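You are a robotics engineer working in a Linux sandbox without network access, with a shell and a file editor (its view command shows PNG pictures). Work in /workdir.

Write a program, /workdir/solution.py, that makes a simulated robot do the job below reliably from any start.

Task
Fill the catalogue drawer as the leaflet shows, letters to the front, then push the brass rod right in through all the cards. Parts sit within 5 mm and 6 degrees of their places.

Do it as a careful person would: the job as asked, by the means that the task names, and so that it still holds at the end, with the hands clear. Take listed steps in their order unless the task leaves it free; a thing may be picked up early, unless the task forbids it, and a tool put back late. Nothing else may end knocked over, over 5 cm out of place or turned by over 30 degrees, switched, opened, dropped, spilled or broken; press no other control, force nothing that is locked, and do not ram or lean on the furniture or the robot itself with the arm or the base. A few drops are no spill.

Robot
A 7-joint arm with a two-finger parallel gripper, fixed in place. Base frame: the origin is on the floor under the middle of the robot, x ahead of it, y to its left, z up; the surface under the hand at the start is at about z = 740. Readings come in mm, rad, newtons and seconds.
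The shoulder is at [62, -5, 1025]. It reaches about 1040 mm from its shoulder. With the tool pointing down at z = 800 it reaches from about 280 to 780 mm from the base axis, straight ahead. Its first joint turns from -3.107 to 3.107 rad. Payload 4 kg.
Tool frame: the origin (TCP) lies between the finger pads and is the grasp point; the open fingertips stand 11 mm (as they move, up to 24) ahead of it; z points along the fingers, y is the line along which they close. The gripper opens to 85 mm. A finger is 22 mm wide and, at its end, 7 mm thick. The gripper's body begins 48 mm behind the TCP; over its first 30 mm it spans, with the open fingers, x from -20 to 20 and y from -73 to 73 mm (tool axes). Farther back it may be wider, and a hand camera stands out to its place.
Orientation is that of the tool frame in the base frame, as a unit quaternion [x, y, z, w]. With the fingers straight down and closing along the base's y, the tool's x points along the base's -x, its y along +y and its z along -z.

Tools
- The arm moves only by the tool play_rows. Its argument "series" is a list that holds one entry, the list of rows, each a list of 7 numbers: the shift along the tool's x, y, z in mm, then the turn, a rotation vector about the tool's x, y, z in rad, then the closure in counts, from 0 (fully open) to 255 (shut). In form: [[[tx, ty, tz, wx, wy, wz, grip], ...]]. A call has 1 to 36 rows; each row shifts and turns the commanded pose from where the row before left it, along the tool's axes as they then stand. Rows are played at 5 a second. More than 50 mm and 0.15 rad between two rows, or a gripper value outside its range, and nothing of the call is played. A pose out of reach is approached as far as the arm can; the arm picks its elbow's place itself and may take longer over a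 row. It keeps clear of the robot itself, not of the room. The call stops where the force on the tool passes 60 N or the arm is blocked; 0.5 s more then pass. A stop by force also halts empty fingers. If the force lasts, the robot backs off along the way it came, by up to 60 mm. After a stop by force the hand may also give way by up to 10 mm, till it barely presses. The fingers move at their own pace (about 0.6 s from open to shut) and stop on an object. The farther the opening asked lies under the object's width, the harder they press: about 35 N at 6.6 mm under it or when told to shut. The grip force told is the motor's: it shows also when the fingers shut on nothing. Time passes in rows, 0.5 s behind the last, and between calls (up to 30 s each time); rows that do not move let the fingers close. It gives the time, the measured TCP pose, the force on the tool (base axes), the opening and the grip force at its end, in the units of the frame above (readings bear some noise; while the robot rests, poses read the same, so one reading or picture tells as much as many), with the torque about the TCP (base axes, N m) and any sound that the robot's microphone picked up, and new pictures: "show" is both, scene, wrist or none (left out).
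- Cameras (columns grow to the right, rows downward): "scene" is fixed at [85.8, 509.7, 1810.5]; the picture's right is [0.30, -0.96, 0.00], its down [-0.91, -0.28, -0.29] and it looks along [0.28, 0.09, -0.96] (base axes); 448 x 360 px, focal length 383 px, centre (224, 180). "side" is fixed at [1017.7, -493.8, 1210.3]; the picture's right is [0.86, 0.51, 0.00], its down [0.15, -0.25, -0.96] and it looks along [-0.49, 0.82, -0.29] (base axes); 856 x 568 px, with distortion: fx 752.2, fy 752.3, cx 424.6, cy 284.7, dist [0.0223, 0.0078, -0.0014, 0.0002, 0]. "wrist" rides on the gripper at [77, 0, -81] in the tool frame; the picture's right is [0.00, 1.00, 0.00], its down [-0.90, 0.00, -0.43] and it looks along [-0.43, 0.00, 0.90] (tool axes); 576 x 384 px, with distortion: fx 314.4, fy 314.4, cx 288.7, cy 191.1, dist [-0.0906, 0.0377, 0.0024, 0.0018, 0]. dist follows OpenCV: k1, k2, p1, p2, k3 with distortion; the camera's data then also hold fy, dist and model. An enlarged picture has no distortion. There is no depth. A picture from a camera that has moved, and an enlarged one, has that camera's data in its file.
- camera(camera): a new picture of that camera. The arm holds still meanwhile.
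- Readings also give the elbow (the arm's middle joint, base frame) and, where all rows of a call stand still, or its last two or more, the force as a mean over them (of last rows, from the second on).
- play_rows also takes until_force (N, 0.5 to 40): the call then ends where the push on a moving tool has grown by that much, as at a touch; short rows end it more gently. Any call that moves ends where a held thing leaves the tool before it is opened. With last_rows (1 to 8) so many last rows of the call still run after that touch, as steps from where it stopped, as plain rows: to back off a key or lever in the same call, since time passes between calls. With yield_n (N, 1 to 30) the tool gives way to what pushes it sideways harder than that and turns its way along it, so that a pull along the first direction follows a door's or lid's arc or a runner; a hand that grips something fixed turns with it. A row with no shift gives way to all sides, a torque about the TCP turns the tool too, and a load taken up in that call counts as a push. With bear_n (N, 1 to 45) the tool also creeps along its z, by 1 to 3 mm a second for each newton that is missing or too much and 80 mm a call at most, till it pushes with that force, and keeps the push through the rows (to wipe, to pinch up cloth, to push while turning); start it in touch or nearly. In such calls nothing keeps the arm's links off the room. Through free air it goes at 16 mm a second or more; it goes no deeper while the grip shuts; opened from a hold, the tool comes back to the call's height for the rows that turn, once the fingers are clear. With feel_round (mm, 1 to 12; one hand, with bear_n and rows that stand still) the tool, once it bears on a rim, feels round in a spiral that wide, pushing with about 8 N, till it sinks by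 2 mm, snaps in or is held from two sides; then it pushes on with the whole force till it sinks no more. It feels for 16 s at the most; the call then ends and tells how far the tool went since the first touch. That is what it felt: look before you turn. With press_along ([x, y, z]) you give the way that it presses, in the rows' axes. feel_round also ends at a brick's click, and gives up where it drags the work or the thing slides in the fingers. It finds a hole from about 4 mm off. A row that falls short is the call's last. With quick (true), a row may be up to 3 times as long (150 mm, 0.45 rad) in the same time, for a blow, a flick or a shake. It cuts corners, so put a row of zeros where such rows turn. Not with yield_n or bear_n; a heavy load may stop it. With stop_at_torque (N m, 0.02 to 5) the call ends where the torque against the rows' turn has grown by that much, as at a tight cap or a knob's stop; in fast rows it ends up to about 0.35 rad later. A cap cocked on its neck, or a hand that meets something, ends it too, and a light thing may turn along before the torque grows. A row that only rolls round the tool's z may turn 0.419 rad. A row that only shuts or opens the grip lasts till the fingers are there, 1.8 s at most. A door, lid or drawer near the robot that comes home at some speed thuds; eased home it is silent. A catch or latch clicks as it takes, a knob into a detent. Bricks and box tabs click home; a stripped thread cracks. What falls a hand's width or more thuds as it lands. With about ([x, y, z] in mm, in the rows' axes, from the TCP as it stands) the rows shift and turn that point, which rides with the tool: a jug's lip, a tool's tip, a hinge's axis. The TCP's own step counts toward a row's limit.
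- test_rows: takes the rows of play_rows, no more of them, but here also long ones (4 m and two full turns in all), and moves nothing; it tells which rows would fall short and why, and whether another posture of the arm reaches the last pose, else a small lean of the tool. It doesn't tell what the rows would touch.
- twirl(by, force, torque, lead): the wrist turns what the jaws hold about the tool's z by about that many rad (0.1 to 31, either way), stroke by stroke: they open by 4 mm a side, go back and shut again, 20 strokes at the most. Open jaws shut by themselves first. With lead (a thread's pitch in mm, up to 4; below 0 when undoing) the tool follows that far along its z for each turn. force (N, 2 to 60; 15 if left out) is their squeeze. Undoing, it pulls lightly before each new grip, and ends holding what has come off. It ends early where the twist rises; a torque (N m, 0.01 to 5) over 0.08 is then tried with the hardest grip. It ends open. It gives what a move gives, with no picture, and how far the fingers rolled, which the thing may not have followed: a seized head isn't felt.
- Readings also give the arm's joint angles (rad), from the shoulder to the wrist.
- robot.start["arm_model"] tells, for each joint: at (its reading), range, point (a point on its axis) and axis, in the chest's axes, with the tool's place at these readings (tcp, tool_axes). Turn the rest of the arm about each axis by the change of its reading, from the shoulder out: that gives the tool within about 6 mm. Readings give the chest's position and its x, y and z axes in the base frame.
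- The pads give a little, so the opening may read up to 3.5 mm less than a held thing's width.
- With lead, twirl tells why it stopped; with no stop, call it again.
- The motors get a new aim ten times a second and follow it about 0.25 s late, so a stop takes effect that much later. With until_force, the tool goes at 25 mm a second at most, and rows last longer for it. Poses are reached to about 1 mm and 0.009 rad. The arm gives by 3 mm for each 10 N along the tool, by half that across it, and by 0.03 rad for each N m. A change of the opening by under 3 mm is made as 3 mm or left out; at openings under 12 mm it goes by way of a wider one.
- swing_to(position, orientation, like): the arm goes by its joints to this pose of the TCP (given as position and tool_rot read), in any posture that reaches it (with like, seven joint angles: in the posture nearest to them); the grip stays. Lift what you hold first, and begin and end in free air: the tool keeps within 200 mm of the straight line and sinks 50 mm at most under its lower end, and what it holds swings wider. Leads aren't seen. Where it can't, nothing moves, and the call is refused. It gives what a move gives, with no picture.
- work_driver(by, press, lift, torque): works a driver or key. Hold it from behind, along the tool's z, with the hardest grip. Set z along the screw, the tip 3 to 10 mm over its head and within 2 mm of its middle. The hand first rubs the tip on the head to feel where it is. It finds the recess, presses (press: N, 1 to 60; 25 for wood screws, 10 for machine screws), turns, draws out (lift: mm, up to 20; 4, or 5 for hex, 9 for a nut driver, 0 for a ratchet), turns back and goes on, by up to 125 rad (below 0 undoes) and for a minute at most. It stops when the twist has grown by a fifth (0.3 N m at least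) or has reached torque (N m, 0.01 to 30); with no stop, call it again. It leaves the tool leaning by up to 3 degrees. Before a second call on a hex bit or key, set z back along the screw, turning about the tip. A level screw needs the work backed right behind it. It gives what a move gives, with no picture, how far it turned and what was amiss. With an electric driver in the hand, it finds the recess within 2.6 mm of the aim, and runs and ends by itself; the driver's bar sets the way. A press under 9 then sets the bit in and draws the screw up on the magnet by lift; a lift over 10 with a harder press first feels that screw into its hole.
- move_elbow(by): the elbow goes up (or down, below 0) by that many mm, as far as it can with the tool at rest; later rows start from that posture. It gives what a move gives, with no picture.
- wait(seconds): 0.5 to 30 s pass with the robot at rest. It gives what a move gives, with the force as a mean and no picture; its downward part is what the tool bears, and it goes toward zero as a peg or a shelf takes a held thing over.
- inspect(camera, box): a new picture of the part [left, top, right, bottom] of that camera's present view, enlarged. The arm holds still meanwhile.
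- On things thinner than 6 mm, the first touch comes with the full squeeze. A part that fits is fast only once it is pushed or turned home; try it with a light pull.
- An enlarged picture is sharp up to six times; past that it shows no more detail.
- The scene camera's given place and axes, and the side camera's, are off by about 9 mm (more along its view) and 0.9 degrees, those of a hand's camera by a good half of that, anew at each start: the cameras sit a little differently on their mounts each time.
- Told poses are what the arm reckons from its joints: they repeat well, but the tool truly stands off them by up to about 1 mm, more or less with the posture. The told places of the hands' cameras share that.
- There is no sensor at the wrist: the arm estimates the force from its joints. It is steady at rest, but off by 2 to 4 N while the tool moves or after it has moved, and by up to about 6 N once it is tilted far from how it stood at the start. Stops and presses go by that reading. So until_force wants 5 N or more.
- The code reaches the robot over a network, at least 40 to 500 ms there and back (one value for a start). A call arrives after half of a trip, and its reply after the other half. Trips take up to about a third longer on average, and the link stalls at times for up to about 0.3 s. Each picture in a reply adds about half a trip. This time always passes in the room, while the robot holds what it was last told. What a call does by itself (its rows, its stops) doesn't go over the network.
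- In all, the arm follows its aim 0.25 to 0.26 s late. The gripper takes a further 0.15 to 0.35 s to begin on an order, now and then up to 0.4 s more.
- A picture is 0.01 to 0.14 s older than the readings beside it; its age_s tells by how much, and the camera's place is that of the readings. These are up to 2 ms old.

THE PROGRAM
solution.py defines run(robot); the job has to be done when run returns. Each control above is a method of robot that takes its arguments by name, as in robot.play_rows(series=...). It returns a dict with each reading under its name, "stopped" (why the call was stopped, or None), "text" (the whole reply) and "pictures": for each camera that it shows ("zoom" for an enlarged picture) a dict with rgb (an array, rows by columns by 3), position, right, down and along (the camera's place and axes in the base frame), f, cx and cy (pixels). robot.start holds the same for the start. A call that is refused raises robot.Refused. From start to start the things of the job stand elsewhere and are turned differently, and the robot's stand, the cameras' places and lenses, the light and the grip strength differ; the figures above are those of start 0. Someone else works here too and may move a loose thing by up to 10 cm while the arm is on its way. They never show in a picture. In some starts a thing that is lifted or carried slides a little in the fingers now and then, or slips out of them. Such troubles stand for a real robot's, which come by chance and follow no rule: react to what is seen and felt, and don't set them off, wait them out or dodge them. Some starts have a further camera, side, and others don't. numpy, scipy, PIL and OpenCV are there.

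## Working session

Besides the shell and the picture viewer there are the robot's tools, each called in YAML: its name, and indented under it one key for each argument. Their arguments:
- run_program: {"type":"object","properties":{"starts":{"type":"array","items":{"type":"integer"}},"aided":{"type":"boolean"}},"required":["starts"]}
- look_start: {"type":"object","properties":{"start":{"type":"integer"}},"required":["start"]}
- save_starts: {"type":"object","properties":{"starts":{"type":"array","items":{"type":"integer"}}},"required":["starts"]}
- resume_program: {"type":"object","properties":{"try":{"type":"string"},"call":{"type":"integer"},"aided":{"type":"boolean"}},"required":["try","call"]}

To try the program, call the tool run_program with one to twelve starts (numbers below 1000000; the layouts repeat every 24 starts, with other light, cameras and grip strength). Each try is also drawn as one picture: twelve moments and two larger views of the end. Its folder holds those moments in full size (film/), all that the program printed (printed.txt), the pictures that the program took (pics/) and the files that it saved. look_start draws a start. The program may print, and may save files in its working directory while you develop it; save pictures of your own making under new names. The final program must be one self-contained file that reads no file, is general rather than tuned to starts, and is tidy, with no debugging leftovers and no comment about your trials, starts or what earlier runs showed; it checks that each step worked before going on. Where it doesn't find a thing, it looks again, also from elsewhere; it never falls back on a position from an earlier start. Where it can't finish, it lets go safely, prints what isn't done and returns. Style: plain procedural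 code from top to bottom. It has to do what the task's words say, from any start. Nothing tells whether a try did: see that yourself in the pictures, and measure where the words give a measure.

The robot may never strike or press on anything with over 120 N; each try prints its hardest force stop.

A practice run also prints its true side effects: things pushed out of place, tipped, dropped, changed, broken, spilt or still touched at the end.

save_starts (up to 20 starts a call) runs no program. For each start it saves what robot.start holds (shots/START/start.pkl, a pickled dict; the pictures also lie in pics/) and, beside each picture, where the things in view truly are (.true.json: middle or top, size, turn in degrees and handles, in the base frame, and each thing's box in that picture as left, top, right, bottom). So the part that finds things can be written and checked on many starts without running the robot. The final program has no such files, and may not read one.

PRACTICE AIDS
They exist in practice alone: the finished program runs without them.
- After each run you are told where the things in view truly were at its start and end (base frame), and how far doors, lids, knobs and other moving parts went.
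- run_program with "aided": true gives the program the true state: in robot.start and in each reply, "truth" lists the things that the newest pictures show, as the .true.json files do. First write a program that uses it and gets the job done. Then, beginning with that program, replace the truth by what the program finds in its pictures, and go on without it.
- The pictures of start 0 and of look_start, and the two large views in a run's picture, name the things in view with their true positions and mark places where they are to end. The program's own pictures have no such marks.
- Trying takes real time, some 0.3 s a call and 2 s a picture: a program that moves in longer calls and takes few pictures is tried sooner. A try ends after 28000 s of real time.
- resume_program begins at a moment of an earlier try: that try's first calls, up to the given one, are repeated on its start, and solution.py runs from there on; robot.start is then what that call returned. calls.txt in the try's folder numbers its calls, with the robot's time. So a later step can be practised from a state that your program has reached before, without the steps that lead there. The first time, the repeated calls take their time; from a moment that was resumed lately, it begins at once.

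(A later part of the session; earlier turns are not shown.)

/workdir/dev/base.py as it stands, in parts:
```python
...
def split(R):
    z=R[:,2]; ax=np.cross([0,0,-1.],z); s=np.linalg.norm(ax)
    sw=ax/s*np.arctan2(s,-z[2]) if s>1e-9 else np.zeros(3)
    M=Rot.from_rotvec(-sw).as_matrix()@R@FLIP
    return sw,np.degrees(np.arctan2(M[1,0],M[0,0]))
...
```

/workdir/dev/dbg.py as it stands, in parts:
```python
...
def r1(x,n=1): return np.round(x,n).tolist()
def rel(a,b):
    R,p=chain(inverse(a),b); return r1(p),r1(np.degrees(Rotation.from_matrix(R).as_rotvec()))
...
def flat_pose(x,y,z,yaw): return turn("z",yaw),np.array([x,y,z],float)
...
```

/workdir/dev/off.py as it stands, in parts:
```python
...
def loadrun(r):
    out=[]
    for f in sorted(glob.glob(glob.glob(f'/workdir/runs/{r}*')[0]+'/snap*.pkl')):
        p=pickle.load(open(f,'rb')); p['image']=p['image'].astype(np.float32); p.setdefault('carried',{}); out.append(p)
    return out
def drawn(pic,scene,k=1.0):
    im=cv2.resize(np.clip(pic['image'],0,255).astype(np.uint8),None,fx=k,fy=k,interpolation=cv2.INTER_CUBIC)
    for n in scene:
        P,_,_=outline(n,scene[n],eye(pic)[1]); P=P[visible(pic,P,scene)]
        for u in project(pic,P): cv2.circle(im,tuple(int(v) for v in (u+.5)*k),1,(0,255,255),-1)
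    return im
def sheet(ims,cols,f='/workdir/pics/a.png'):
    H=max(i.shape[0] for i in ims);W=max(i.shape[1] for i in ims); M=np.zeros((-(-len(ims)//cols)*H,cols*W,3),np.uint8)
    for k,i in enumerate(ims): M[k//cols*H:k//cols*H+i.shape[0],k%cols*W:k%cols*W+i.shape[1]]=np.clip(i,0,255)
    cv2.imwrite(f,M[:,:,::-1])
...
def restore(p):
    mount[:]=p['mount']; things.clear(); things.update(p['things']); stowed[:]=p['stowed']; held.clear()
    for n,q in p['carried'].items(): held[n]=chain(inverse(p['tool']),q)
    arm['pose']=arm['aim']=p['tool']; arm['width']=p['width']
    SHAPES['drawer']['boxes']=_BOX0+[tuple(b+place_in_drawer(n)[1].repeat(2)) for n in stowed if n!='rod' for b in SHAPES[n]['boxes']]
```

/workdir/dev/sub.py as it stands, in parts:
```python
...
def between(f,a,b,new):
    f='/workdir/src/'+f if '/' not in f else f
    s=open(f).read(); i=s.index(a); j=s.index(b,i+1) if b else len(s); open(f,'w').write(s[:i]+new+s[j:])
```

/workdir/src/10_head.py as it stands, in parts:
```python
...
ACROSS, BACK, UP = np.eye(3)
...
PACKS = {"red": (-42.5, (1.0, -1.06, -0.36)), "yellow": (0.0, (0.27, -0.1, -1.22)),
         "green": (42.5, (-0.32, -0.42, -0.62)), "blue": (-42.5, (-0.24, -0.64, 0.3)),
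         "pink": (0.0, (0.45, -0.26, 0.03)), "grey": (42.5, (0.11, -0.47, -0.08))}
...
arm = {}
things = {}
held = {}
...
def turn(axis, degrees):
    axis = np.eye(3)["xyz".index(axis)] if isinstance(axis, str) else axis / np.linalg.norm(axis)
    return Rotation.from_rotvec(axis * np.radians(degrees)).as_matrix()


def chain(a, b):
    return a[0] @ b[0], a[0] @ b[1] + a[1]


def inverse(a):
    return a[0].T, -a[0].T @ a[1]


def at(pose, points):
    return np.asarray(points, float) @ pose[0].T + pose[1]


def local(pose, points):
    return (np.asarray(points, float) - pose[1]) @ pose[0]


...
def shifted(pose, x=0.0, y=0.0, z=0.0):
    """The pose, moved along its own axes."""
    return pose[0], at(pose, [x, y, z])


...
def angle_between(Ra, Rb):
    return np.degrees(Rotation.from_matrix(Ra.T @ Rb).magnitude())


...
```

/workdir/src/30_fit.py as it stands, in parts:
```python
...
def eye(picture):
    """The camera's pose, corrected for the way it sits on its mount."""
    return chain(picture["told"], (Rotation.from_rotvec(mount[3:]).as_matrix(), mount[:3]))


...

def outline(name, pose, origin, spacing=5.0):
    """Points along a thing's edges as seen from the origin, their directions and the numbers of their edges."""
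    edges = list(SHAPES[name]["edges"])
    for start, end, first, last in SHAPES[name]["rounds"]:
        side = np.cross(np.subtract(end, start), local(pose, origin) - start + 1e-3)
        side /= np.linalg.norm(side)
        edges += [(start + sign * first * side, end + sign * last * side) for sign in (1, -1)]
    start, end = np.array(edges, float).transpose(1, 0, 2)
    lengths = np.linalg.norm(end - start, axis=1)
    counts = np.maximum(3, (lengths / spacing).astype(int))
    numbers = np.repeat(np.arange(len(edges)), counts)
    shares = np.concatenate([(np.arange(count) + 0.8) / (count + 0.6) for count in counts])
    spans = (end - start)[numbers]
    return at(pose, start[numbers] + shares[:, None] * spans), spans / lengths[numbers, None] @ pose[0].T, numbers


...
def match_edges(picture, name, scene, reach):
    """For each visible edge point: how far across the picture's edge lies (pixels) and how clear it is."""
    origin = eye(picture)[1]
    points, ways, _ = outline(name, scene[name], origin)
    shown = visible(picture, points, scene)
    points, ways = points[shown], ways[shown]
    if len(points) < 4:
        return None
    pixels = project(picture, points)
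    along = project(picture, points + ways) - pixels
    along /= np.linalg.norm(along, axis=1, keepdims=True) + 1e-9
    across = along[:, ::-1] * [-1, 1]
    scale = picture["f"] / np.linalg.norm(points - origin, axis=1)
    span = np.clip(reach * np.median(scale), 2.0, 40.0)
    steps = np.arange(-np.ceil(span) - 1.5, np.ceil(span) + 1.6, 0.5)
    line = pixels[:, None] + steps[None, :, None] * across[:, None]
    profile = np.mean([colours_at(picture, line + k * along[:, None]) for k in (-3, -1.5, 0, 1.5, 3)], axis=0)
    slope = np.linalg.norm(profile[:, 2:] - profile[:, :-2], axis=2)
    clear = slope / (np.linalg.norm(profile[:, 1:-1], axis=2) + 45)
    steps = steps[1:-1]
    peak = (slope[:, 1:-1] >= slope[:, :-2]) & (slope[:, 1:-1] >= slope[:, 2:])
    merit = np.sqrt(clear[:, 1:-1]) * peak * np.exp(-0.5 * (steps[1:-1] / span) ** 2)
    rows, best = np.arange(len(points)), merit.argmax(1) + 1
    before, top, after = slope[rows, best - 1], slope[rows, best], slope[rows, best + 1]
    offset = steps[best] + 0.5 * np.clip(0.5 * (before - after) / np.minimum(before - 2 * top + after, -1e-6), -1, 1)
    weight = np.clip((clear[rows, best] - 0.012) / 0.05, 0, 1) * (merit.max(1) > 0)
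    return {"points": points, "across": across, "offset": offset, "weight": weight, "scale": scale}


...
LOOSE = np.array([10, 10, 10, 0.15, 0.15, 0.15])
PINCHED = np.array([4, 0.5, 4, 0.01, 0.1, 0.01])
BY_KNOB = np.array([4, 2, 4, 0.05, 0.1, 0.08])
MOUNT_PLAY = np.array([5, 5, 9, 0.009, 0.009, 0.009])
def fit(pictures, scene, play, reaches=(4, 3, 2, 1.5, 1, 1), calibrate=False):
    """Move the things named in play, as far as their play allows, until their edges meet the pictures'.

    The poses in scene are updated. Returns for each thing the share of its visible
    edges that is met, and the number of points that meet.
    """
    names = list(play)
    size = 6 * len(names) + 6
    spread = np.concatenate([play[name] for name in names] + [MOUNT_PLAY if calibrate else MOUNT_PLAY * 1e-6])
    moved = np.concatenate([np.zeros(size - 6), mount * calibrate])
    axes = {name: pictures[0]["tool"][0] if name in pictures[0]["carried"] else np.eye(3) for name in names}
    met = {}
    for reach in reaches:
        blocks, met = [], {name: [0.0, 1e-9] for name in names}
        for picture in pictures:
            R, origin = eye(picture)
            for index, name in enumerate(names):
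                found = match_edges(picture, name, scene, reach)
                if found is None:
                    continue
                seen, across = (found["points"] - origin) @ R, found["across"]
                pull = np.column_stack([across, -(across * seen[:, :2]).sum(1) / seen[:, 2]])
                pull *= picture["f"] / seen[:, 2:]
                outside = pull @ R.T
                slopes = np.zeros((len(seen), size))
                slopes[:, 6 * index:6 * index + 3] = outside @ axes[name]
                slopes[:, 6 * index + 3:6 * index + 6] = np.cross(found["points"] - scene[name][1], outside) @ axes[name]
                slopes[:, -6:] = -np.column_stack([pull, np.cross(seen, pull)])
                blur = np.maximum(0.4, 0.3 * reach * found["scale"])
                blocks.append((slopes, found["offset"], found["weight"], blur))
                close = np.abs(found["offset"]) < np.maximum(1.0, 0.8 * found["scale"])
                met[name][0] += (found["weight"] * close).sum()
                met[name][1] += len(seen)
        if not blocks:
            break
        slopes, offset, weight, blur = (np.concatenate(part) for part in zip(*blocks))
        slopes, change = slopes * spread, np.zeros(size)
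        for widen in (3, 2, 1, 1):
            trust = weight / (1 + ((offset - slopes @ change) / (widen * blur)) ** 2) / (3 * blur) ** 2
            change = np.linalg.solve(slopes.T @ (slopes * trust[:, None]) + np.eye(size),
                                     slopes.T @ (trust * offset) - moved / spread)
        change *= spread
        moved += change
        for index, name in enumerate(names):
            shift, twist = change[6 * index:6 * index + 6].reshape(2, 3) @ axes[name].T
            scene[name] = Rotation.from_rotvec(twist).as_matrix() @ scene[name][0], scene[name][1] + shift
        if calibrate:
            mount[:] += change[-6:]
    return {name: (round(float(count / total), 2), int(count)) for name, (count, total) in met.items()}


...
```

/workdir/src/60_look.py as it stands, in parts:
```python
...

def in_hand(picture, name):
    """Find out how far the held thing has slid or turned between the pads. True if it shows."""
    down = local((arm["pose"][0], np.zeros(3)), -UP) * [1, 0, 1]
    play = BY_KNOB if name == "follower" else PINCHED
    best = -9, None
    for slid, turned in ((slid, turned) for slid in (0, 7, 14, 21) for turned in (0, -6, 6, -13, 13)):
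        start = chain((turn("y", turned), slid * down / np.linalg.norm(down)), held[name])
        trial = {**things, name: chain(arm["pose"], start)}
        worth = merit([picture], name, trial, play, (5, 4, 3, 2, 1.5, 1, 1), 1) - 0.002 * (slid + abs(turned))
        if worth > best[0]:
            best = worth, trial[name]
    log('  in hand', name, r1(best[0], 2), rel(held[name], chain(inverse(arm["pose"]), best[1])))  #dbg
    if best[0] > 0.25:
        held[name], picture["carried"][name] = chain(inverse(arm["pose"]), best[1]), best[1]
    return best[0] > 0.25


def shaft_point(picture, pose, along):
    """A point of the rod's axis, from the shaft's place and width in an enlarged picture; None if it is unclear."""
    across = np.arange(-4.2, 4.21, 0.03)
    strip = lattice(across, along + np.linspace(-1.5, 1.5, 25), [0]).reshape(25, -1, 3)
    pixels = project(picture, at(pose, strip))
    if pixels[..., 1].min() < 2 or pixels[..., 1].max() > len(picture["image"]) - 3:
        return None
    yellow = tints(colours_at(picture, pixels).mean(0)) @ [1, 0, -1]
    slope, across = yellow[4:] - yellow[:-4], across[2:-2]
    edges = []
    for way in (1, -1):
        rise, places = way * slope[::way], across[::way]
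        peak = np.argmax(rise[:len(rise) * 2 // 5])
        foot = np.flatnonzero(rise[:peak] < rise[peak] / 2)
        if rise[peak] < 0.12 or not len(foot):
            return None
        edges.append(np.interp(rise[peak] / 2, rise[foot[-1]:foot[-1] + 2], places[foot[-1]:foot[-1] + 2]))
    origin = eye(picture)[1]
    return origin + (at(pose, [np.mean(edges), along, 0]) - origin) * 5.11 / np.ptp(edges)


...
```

```bash
cd /workdir; python - <<'E'
from dev.sub import *
sub('src/30_fit.py','np.maximum(1.0, 0.8 * found["scale"])','np.maximum(1.0, 0.8 * reach * found["scale"])')
between('src/60_look.py','def in_hand','def shaft_point','''def in_hand(picture, name, turns=(0, -6, 6, -13, 13)):
    """Find out how far the held thing has slid or turned between the pads. True if it shows."""
    down = local((arm["pose"][0], np.zeros(3)), -UP) * [1, 0, 1]
    play = BY_KNOB if name == "follower" else PINCHED
    best = -9, None
    for slid, turned in ((slid, turned) for slid in (0, 7, 14, 21) for turned in turns):
        start = chain((turn("y", turned), slid * down / np.linalg.norm(down)), held[name])
        trial = {**things, name: chain(arm["pose"], start)}
        share, count = fit([picture], trial, {name: play}, (5, 4, 3, 2, 1.5, 1, 0.6, 0.4))[name]
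        R, shift = chain(chain(inverse(arm["pose"]), trial[name]), inverse(held[name]))
        worth = share * count / (count + 12) - 0.006 * angle_between(np.eye(3), R) - 0.002 * np.linalg.norm(shift)
        if worth > best[0]:
            best = worth, trial[name]
    log('  in hand', name, r1(best[0], 2), rel(held[name], chain(inverse(arm["pose"]), best[1])))  #dbg
    if best[0] > 0.25:
        held[name], picture["carried"][name] = chain(inverse(arm["pose"]), best[1]), best[1]
    return best[0] > 0.25


''')
E
cat > dev/t18.py <<'E'
exec(open('dev/off.py').read())
import sys
LOGS=[]
def log(*a): LOGS.append(a)
rng=np.random.default_rng(1); res=[]
for r in sys.argv[1:]:
  for i,p in enumerate(loadrun(r)):
    if p['by']!='aim_over_drawer': continue
    name=list(p['carried'])[0]; c0=p['carried'][name]
    t=[t for t in p['truth'] if name in t['name']]
    if not t: continue
    row=[]
    for slid,turned in ((0,0),(rng.uniform(5,20),0),(rng.uniform(0,12),rng.choice([-1,1])*rng.uniform(4,14))):
        p['carried'][name]=c0; restore(p)
        down = local((arm["pose"][0], np.zeros(3)), -UP) * [1, 0, 1]
        held[name]=chain(inverse((turn('y',turned),slid*down/np.linalg.norm(down))),held[name])
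        in_hand(p,name); q=chain(arm['pose'],held[name])
        e=(at(q,[0,0,45.5 if name in PACKS else 50])-t[0]['centre'])@things['drawer'][0]
        row.append((LOGS[-1][2],r1(e,0),round(angle_between(c0[0],q[0]))))
    bad=any(abs(x[1][0])>2 or abs(x[1][2])>2 or abs(x[2]-t[0]['tilt'])>2 for x in row)
    res.append([x[0] for x in row])
    if bad: print(r,i,name,t[0]['tilt'],row)
print(len(res),np.percentile(res,[0,10,50],axis=0).round(2))
E
time python dev/t18.py 022_start24 022_start29 022_start30 022_start31 022_start32 022_start33 020_start25 020_start27 020_start28
```

```text
022_start24 15 red 1 [(0.55, [1.0, 1.0, -3.0], 1), (0.51, [1.0, 1.0, -0.0], 1), (0.44, [1.0, 1.0, -1.0], 1)]
022_start24 20 yellow 1 [(0.65, [4.0, 1.0, 4.0], 7), (0.65, [4.0, 1.0, 4.0], 7), (0.51, [1.0, 1.0, 1.0], 1)]
022_start24 25 green 0 [(0.59, [1.0, 1.0, 1.0], 0), (0.59, [1.0, 1.0, 1.0], 0), (0.56, [3.0, 1.0, -3.0], 5)]
022_start24 30 blue 1 [(0.56, [2.0, 1.0, -0.0], 5), (0.51, [0.0, 1.0, 1.0], 1), (0.47, [-2.0, 1.0, 3.0], 3)]
022_start24 35 pink 1 [(0.58, [4.0, 1.0, 4.0], 8), (0.54, [3.0, 1.0, 9.0], 8), (0.58, [3.0, 1.0, 8.0], 8)]
022_start24 50 follower 27 [(0.34, [-19.0, 1.0, -7.0], 3), (0.3, [-15.0, 1.0, -0.0], 8), (0.26, [-43.0, 2.0, -9.0], 26)]
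022_start24 52 follower 26 [(0.35, [-27.0, 1.0, -8.0], 1), (0.41, [-31.0, 0.0, -1.0], 9), (0.37, [-33.0, 0.0, -1.0], 9)]
022_start24 54 follower 23 [(0.37, [-26.0, 1.0, -7.0], 2), (0.35, [-26.0, 1.0, -7.0], 2), (0.43, [-28.0, 1.0, -1.0], 9)]
022_start24 56 follower 5 [(0.44, [-6.0, 1.0, -2.0], 4), (0.65, [0.0, 0.0, -1.0], 7), (0.65, [0.0, 0.0, -1.0], 7)]
022_start29 12 red 0 [(0.62, [3.0, -0.0, -1.0], 1), (0.59, [7.0, -0.0, 6.0], 10), (0.56, [3.0, -0.0, -1.0], 1)]
022_start29 17 yellow 1 [(0.69, [2.0, 1.0, -0.0], 1), (0.68, [2.0, 1.0, 0.0], 1), (0.63, [7.0, 1.0, 5.0], 10)]
022_start29 22 green 1 [(0.59, [3.0, 1.0, -1.0], 1), (0.57, [3.0, 1.0, -1.0], 1), (0.53, [3.0, 1.0, -1.0], 1)]
022_start29 27 blue 0 [(0.55, [3.0, 0.0, -2.0], 1), (0.51, [7.0, 1.0, 5.0], 11), (0.58, [7.0, 1.0, 5.0], 10)]
022_start29 32 pink 0 [(0.58, [3.0, 0.0, -1.0], 2), (0.53, [2.0, -0.0, 1.0], 0), (0.63, [7.0, -0.0, 7.0], 10)]
022_start29 37 grey 1 [(0.61, [3.0, 1.0, -0.0], 1), (0.57, [3.0, 1.0, -0.0], 1), (0.58, [3.0, 1.0, -0.0], 1)]
022_start29 42 follower 1 [(0.67, [1.0, 0.0, -1.0], 1), (0.57, [0.0, -1.0, 6.0], 1), (0.57, [1.0, 0.0, 2.0], 3)]
022_start29 44 follower 1 [(0.73, [3.0, -0.0, 1.0], 3), (0.75, [3.0, -0.0, 2.0], 3), (0.63, [2.0, 0.0, -2.0], 1)]
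022_start31 15 red 0 [(0.6, [4.0, 2.0, 5.0], 9), (0.57, [1.0, 2.0, -3.0], 1), (0.46, [1.0, 2.0, -1.0], 1)]
022_start31 40 grey 0 [(0.53, [1.0, 1.0, 1.0], 1), (0.49, [1.0, 1.0, 1.0], 1), (0.58, [4.0, 1.0, 6.0], 8)]
022_start32 12 red 1 [(0.52, [-0.0, 1.0, -1.0], 1), (0.56, [-0.0, 1.0, -1.0], 1), (0.54, [2.0, 0.0, 8.0], 8)]
022_start32 27 blue 1 [(0.48, [-1.0, -0.0, -1.0], 1), (0.45, [-1.0, -0.0, 0.0], 1), (0.5, [3.0, -2.0, 3.0], 8)]
022_start33 12 red 1 [(0.58, [0.0, -1.0, -1.0], 1), (0.56, [0.0, -1.0, -1.0], 1), (0.59, [5.0, -1.0, 6.0], 12)]
020_start25 10 red 0 [(0.65, [8.0, 0.0, 6.0], 13), (0.66, [8.0, 0.0, 6.0], 13), (0.6, [1.0, -0.0, 1.0], 1)]
020_start25 15 yellow 0 [(0.63, [2.0, -0.0, -0.0], 0), (0.64, [2.0, -0.0, -0.0], 0), (0.65, [8.0, -0.0, 6.0], 12)]
020_start25 25 blue 0 [(0.7, [7.0, 0.0, 6.0], 12), (0.7, [7.0, 0.0, 6.0], 12), (0.53, [0.0, -0.0, 1.0], 0)]
020_start25 27 blue 2 [(0.62, [4.0, 1.0, -2.0], 0), (0.59, [4.0, 1.0, -2.0], 0), (0.57, [15.0, 1.0, 12.0], 23)]
020_start27 10 red 1 [(0.45, [-1.0, 1.0, -13.0], 1), (0.67, [-1.0, 0.0, 12.0], 1), (0.57, [-1.0, 1.0, 5.0], 1)]
020_start27 21 green 1 [(0.64, [-1.0, -1.0, 15.0], 1), (0.62, [-1.0, -1.0, 15.0], 1), (0.54, [2.0, 0.0, 11.0], 8)]
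020_start27 26 blue 1 [(0.55, [-2.0, 0.0, -1.0], 4), (0.67, [-1.0, -1.0, 10.0], 4), (0.67, [-1.0, -1.0, 10.0], 4)]
020_start27 28 blue 1 [(0.57, [-2.0, 1.0, -6.0], 5), (0.53, [-2.0, 1.0, -1.0], 5), (0.5, [-2.0, 1.0, -6.0], 5)]
020_start27 33 pink 1 [(0.59, [-1.0, 0.0, 2.0], 1), (0.62, [1.0, 0.0, 1.0], 1), (0.57, [-1.0, -0.0, 4.0], 0)]
020_start27 38 grey 1 [(0.63, [-3.0, 1.0, 3.0], 0), (0.54, [-3.0, 1.0, 3.0], 0), (0.52, [-3.0, 1.0, 3.0], 0)]
020_start28 13 red 0 [(0.66, [-2.0, -1.0, -3.0], 0), (0.64, [-2.0, -1.0, -3.0], 0), (0.56, [-2.0, -1.0, -3.0], 0)]
020_start28 18 yellow 0 [(0.56, [-2.0, -1.0, 0.0], 1), (0.62, [-3.0, -1.0, 2.0], 1), (0.59, [-3.0, -1.0, 1.0], 1)]
020_start28 23 green 1 [(0.57, [-2.0, 0.0, 0.0], 1), (0.58, [-2.0, 0.0, 0.0], 1), (0.5, [-2.0, -0.0, 4.0], 1)]
020_start28 33 pink 1 [(0.47, [-2.0, -0.0, -0.0], 1), (0.45, [-2.0, -0.0, -0.0], 1), (0.41, [-2.0, -0.0, 4.0], 1)]
55 [[0.34 0.3  0.26]
 [0.46 0.47 0.46]
 [0.59 0.59 0.57]]
real	0m51.947s
user	0m51.734s
sys	0m0.328s
```

```bash
cd /workdir; python - <<'E'
exec(open('dev/off.py').read())
ims=[]
for r,i in (('020_start27',10),('020_start27',21),('020_start25',25),('022_start29',27),('022_start24',50),('022_start29',42)):
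    p=loadrun(r)[i]; restore(p); n=list(p['carried'])[0]
    ims.append(drawn(p,{**p['carried']},1.6)[:,210:710])
    print([ (t['centre'],t.get('yaw'),t.get('tilt')) for t in p['truth'] if n in t['name']], r1(at(p['carried'][n],[0,0,45.5])))
sheet(ims,3)
E
```

```text
[([320.0, 461.0, 905.0], -47.0, 1)] [321.5, 460.2, 904.5]
[([342.0, 477.0, 887.0], -47.0, 1)] [342.8, 476.3, 905.3]
[([471.0, 403.0, 905.0], -61.0, 0)] [471.6, 401.7, 905.6]
[([449.0, 427.0, 906.0], -57.0, 0)] [450.2, 425.7, 905.5]
[([505.0, 480.0, 910.0], -45.0, 27)] [491.8, 494.1, 906.1]
[([496.0, 459.0, 911.0], 123.0, 1)] [497.2, 457.9, 905.6]
```

View /workdir/pics/a.png

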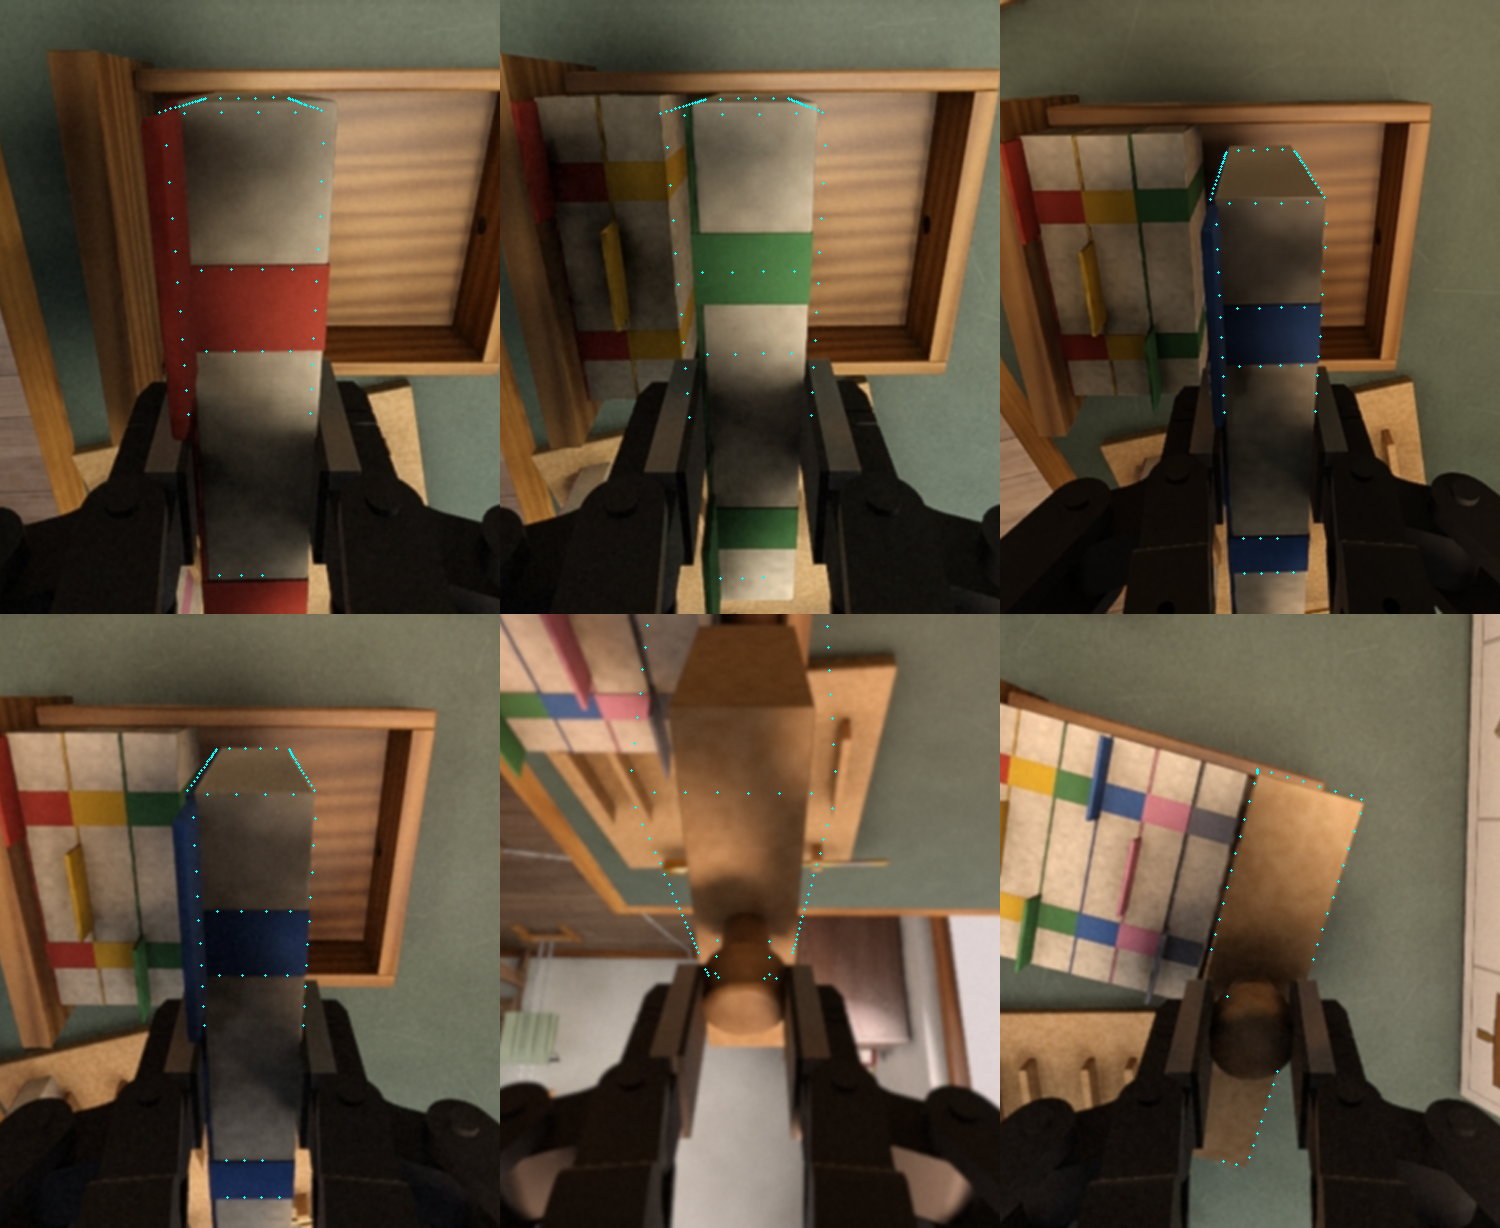

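```bash
cd /workdir; python - <<'E'
from dev.sub import *
sub('src/30_fit.py','def outline(name, pose, origin, spacing=5.0):','def outline(name, pose, origin, spacing=5.0, least=3):')
sub('src/30_fit.py','counts = np.maximum(3, (lengths','counts = np.maximum(least, (lengths')
sub('src/30_fit.py','''    points, ways, _ = outline(name, scene[name], origin)
''','''    points, ways, _ = outline(name, scene[name], origin, *((12.0, 8) if name in picture["carried"] else ()))
''')
sub('src/30_fit.py','''    axes = {name: pictures[0]["tool"][0] if name in pictures[0]["carried"] else np.eye(3) for name in names}
    met = {}
    for reach in reaches:
''','''    pads, met = shifted(pictures[0]["tool"], z=8), {}
    for reach in reaches:
        frames = {name: pads if name in pictures[0]["carried"] else (np.eye(3), scene[name][1]) for name in names}
''')
sub('src/30_fit.py','''                slopes[:, 6 * index:6 * index + 3] = outside @ axes[name]
                slopes[:, 6 * index + 3:6 * index + 6] = np.cross(found["points"] - scene[name][1], outside) @ axes[name]
''','''                axes, pivot = frames[name]
                slopes[:, 6 * index:6 * index + 3] = outside @ axes
                slopes[:, 6 * index + 3:6 * index + 6] = np.cross(found["points"] - pivot, outside) @ axes
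''')
sub('src/30_fit.py','''            shift, twist = change[6 * index:6 * index + 6].reshape(2, 3) @ axes[name].T
            scene[name] = Rotation.from_rotvec(twist).as_matrix() @ scene[name][0], scene[name][1] + shift
''','''            shift, twist = change[6 * index:6 * index + 6].reshape(2, 3)
            step = chain(frames[name], (Rotation.from_rotvec(twist).as_matrix(), shift))
            scene[name] = chain(step, chain(inverse(frames[name]), scene[name]))
''')
sub('src/30_fit.py','PINCHED = np.array([4, 0.5, 4, 0.01, 0.1, 0.01])\nBY_KNOB = np.array([4, 2, 4, 0.05, 0.1, 0.08])','PINCHED = np.array([0.6, 0.8, 3, 0.005, 0.05, 0.005])\nBY_KNOB = np.array([1, 0.8, 2, 0.01, 0.05, 0.05])')
between('src/60_look.py','def in_hand','def shaft_point','''def in_hand(picture, name):
    """Find out how far the held thing has sunk or turned between the pads. True if it shows."""
    pads = shifted(arm["pose"], z=8)
    down = local((pads[0], np.zeros(3)), -UP) * [1, 0, 1]
    down /= np.linalg.norm(down)
    before = chain(inverse(pads), chain(arm["pose"], held[name]))
    play = BY_KNOB if name == "follower" and arm["width"] < 25 else PINCHED
    best = -9, None
    for sunk, turned in ((sunk, turned) for sunk in range(0, 26, 5) for turned in (0, -7, 7, -14, 14, -22, 22)):
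        trial = {**things, name: chain(pads, chain((turn("y", turned), sunk * down), before))}
        share, count = fit([picture], trial, {name: play}, (4, 3, 2, 1.5, 1, 0.7))[name]
        R, shift = chain(chain(inverse(pads), trial[name]), inverse(before))
        odd = np.linalg.norm(shift - max(0.0, shift @ down) * down)
        worth = share * count / (count + 12) - 0.004 * angle_between(np.eye(3), R) - 0.02 * odd
        if worth > best[0]:
            best = worth, trial[name]
    log('  in hand', name, r1(best[0], 2), rel(held[name], chain(inverse(arm["pose"]), best[1])))  #dbg
    if best[0] > 0.35:
        held[name], picture["carried"][name] = chain(inverse(arm["pose"]), best[1]), best[1]
    return best[0] > 0.35


''')
E
sed -i "s/held\[name\]=chain(inverse((turn('y',turned),slid\*down\/np.linalg.norm(down))),held\[name\])/held[name]=chain((np.eye(3),8*UP),chain(inverse((turn('y',turned),slid*down\/np.linalg.norm(down))),chain((np.eye(3),-8*UP),held[name])))/; s/abs(x\[1\]\[0\])>2 or abs(x\[1\]\[2\])>2 or abs(x\[2\]-t\[0\]\['tilt'\])>2/abs(x[1][0])>2.5 or abs(x[1][2])>2.5 or abs(x[2]-t[0]['tilt'])>2/" dev/t18.py
time python dev/t18.py 022_start24 022_start29 022_start30 022_start31 022_start32 022_start33 020_start25 020_start27 020_start28
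```

```text
022_start24 50 follower 27 [(0.43, [1.0, 1.0, -3.0], 25), (0.43, [0.0, 1.0, 1.0], 26), (0.34, [-30.0, 1.0, 6.0], 14)]
022_start24 52 follower 26 [(0.23, [-28.0, 0.0, -9.0], 0), (0.35, [-25.0, 0.0, -2.0], 6), (0.3, [-22.0, 0.0, -2.0], 7)]
022_start24 54 follower 23 [(0.32, [-25.0, 2.0, -8.0], 0), (0.29, [-25.0, 2.0, -0.0], 0), (0.26, [-29.0, 2.0, 4.0], 5)]
022_start24 56 follower 5 [(0.29, [-6.0, -1.0, -1.0], 0), (0.27, [-6.0, -1.0, 13.0], 0), (0.27, [2.0, -1.0, 9.0], 10)]
022_start29 22 green 1 [(0.66, [3.0, 1.0, -0.0], 1), (0.65, [2.0, 0.0, 1.0], 0), (0.62, [2.0, 0.0, 1.0], 0)]
022_start29 27 blue 0 [(0.69, [2.0, -0.0, -0.0], 0), (0.6, [1.0, -0.0, 0.0], 0), (0.63, [3.0, 0.0, -1.0], 1)]
022_start29 42 follower 1 [(0.55, [4.0, 0.0, -1.0], 3), (0.65, [3.0, 1.0, -3.0], 1), (0.51, [-0.0, -0.0, 4.0], 3)]
020_start25 27 blue 2 [(0.49, [4.0, 1.0, -1.0], 0), (0.5, [4.0, 1.0, -10.0], 5), (0.46, [4.0, 1.0, -2.0], 1)]
020_start28 13 red 0 [(0.55, [-3.0, -1.0, 0.0], 0), (0.56, [-3.0, -1.0, 1.0], 0), (0.5, [-3.0, -1.0, 0.0], 0)]
020_start28 18 yellow 0 [(0.65, [-3.0, -1.0, 0.0], 0), (0.63, [-3.0, -1.0, 0.0], 0), (0.62, [-3.0, -1.0, 0.0], 0)]
020_start28 23 green 1 [(0.54, [-2.0, -0.0, -0.0], 0), (0.54, [-2.0, -1.0, 3.0], 2), (0.52, [-2.0, -0.0, 0.0], 0)]
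55 [[0.23 0.27 0.26]
 [0.51 0.52 0.49]
 [0.67 0.67 0.63]]
real	1m24.556s
user	1m21.487s
sys	0m0.564s
```

```bash
cd /workdir; cat > dev/an.py <<'E'
import sys,re,glob,ast
for pat in sys.argv[1:]:
  for d in sorted(glob.glob(f'/workdir/runs/{pat}*')):
    print('==',d.split('/')[-1]); n=0
    for l in open(d+'/log.txt'):
        l=l.rstrip(); t=l.split(); k=t[1]; show=False
        if k=='in':
            w=float(t[4]); s,r=ast.literal_eval(l[l.index('(['):]); show=w<.42 or max(map(abs,s))>3.5 or max(map(abs,r))>3
        elif k=='there':
            w=max(ast.literal_eval(l[l.index('[',2):l.index(']',8)+1])); s,r=ast.literal_eval(l[l.rindex('(['):]); show=w<.45 or max(map(abs,s))>7
        elif k=='lowered': show=t[3]=='False'
        elif k in('near','wide','NOT','swing'): show=True; l=l[:120]
        elif k=='move': show=True; l=re.sub(r'stopped in row (\d+): (.{30}).*?\(\[',r'row \1 \2 ([',l)[:130]
        elif k=='grip': show='rest None' not in l or float(t[t.index('lean')+1])>25
        elif k=='stock': show=(ast.literal_eval(l[l.index('[',2):]) or [(0,)])[0][0]<.6; l=l[:110]
        elif k=='rod' and t[2] in('entry','at'): show=abs(float(t[-1]))>2.9
        elif k=='rod' and t[2]=='depth': show=not(60<float(t[3])<70 or float(t[3])>185.5)
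        elif k=='rod' and t[2]=='tip': show=max(map(abs,ast.literal_eval(l[l.index('[',2):l.index(']',8)+1])))>1.6
        elif k=='ODD': show=True
        if show and n<int(__import__('os').environ.get('N',14)): print(' ',re.sub(r'\s+',' ',l).replace('.0,',',').replace('.0]',']')); n+=1
E
python dev/an.py 022_start29 022_start31 022_start32; N=9 python dev/an.py 022_start24
```

```text
== 022_start29
  [43] in hand follower 0.56 ([-4.5, -3, -1.7], [-2.8, 4.8, 1.1])
  [43] move short row 20 the force on the tool changed ([3.9, 1.7, -33.1], [-0.5, 2.3, -0.1]) [-0.2, 2.4, -0.7] [0.56, 0.91, -0.
  [44] in hand follower 0.73 ([9.8, 1.9, 2.5], [2, -8.1, -0.5])
  [44] lowered follower False ([4.1, 69.5, 42.9], [1.9, -5.7, -0.4]) [-0.2, 2.4, -0.7]
  [45] in hand follower 0.33 ([2.4, -1, 1.5], [-0.1, -2.4, -0.5])
  [52] wide rod False [(0.54, [635, 151, 757]), (0.16, [-99, 780, 746]), (0.07, [766, 614, 768])]
  [55] near rod False [(0.52, [627, 153, 768], -42.0), (0.46, [627, 152, 768], -41.0), (0.09, [639, 134,
  [62] rod depth 71.0 [0.40599555]
== 022_start31
  [9] there drawer [0.04, 0.28] (0.47, 91, 1.9) ([15.2, -10.9, 0], [-0, 0, -0.2])
  [10] there drawer [-0.78, -0.43] (0.25, 77, 9.2) ([22.5, -6.8, -0], [0, 0, 0.2])
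  [13] near drawer False [(0.71, [467, 391, 740], -61.0), (0.24, [450, 381, 740], 119.0), (0.19, [495, 406
  [41] in hand grey 0.58 ([1, 0.3, -5.9], [-0.2, -1, -0.2])
  [53] wide rod False [(0.48, [693, 155, 768]), (0.24, [685, 162, 768]), (0.22, [591, 4, 768])]
  [56] near rod False [(0.59, [692, 152, 768], -44.0), (0.2, [572, 10, 768], 144.0), (0.15, [557, 22, 76
== 022_start32
  [33] in hand pink 0.41 ([0.2, 0.4, -0.1], [-0.5, -0.2, -0.5])
  [50] wide rod False [(0.6, [637, 71, 757]), (0.2, [-99, 711, 745]), (0.18, [721, 583, 768])]
  [53] near rod False [(0.67, [631, 75, 768], -49.0), (0.11, [491, 86, 768], 40.0), (0.11, [499, -58, 76
  [60] rod depth 75.0 [0.47246141]
== 022_start24
  [7] stock red [(0.55, [591, 355, 752], -41.0), (0.12, [591, 356, 752], 139.0)]
  [7] wide red False [(0.6, [591, 355, 752]), (0.14, [591, 356, 752]), (-0.23, [642, 310, 752])]
  [10] near red False [(0.67, [590, 354, 752], -41.0), (0.37, [591, 355, 752], 139.0), (-0.03, [600, 345.0
  [45] grip follower cost 3.8 16.0 inf open 85 lean 40.0 rest ([447, 667, 802], [0.5, -0.9, 0])
  [48] grip follower cost 2.6 2.8 2.8 open 45 lean 45.0 rest None
  [51] in hand follower 0.47 ([-0.3, -0.1, -8.3], [-0.4, 0.5, 3.3])
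  [51] move short row 13 the force on the tool changed ([-44.8, 0.9, -30.8], [-0.2, 4.8, -0.3]) [1, -5, -2.1] [1.24, 1.23, 0
  [52] in hand follower 0.49 ([-11.5, 1.1, 1.1], [0.2, 1.4, -0.6])
  [52] lowered follower False ([-11.5, 68.8, 62.5], [0.4, 6.2, -0.3]) [1, -5, -2.1]
```

```bash
cd /workdir; sed -n '/near rod/,$p' runs/022_start32/log.txt | cut -c1-150 | head -12;  python - <<'E'
exec(open('dev/off.py').read())
ims=[]
for r in ('022_start32','022_start29','022_start31'):
  P=loadrun(r); k=[i for i,p in enumerate(P) if p['by']=='start_rod'][0]
  t=[t for t in P[k-2]['truth'] if t['name']=='brass rod'][0]; T=flat_pose(*t['centre'],t['yaw'])
  print([rel(T,P[i]['things']['rod']) for i in (k-2,k-1)])
  restore(P[k-1]); ims.append(drawn(P[k-2],{'rod':P[k-1]['things']['rod']},2)[:,400:750]);  ims.append(drawn(P[k-1],{'rod':P[k-1]['things']['rod']},2)[:,400:750])
sheet(ims[:4],4)
E
```

```text
[53]   near rod False [(0.67, [631.0, 75.0, 768.0], -49.0), (0.11, [491.0, 86.0, 768.0], 40.0), (0.11, [499.0, -58.0, 768.0], 140.0)]
[54]   there rod [0.58, 0.58] (0.76, 74, 1.0) ([0.6, -2.3, -0.0], [0.0, -0.0, -0.1])
[55]   there rod [0.68, 0.65] (0.84, 70, 1) ([0.2, -5.3, -0.0], [-0.0, 0.0, -0.1])
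[55]   took rod 4.8 ([-0.0, -0.3, 0.3], [-0.2, -0.0, -0.0])
[56]   there drawer [0.7, 0.7] (0.87, 88, 1) ([1.4, -1.3, -0.0], [-0.0, 0.0, 0.8])
[59]   shaft [[0.2, 0.2, 0.2, 0.2, 0.2, 0.2, 0.4, 0.4, 0.4, 0.4, 0.4, 0.5, 0.5, 0.5, 0.5, 0.5, 0.5, 0.5], [39.1, 42.3, 45.3, 48.3, 51.2, 54.2, 59.2, 6
[59]   rod tip [0.6, 0.0] [0.2, 0.0]
[59]   rod entry 0 -0.7
[59]   rod at 30 -0.2
[59]   rod at 48 -0.2
[59]   rod at 66 1.3
[60]   there drawer [0.84, 0.84] (0.99, 132, 1) ([0.3, 2.4, 0.0], [0.0, -0.0, -0.0])
[([-1.7, -0.3, 0.0], [-0.0, 0.0, 0.2]), ([-1.1, -2.6, 0.0], [0.0, 0.0, 0.0])]
[([0.4, -1.6, -0.0], [-0.0, 0.0, 0.5]), ([1.0, -3.8, -0.0], [-0.0, -0.0, 0.6])]
[([0.0, -0.9, 0.0], [-0.0, 0.0, 0.1]), ([0.4, -2.6, 0.0], [-0.0, 0.0, -0.1])]
```

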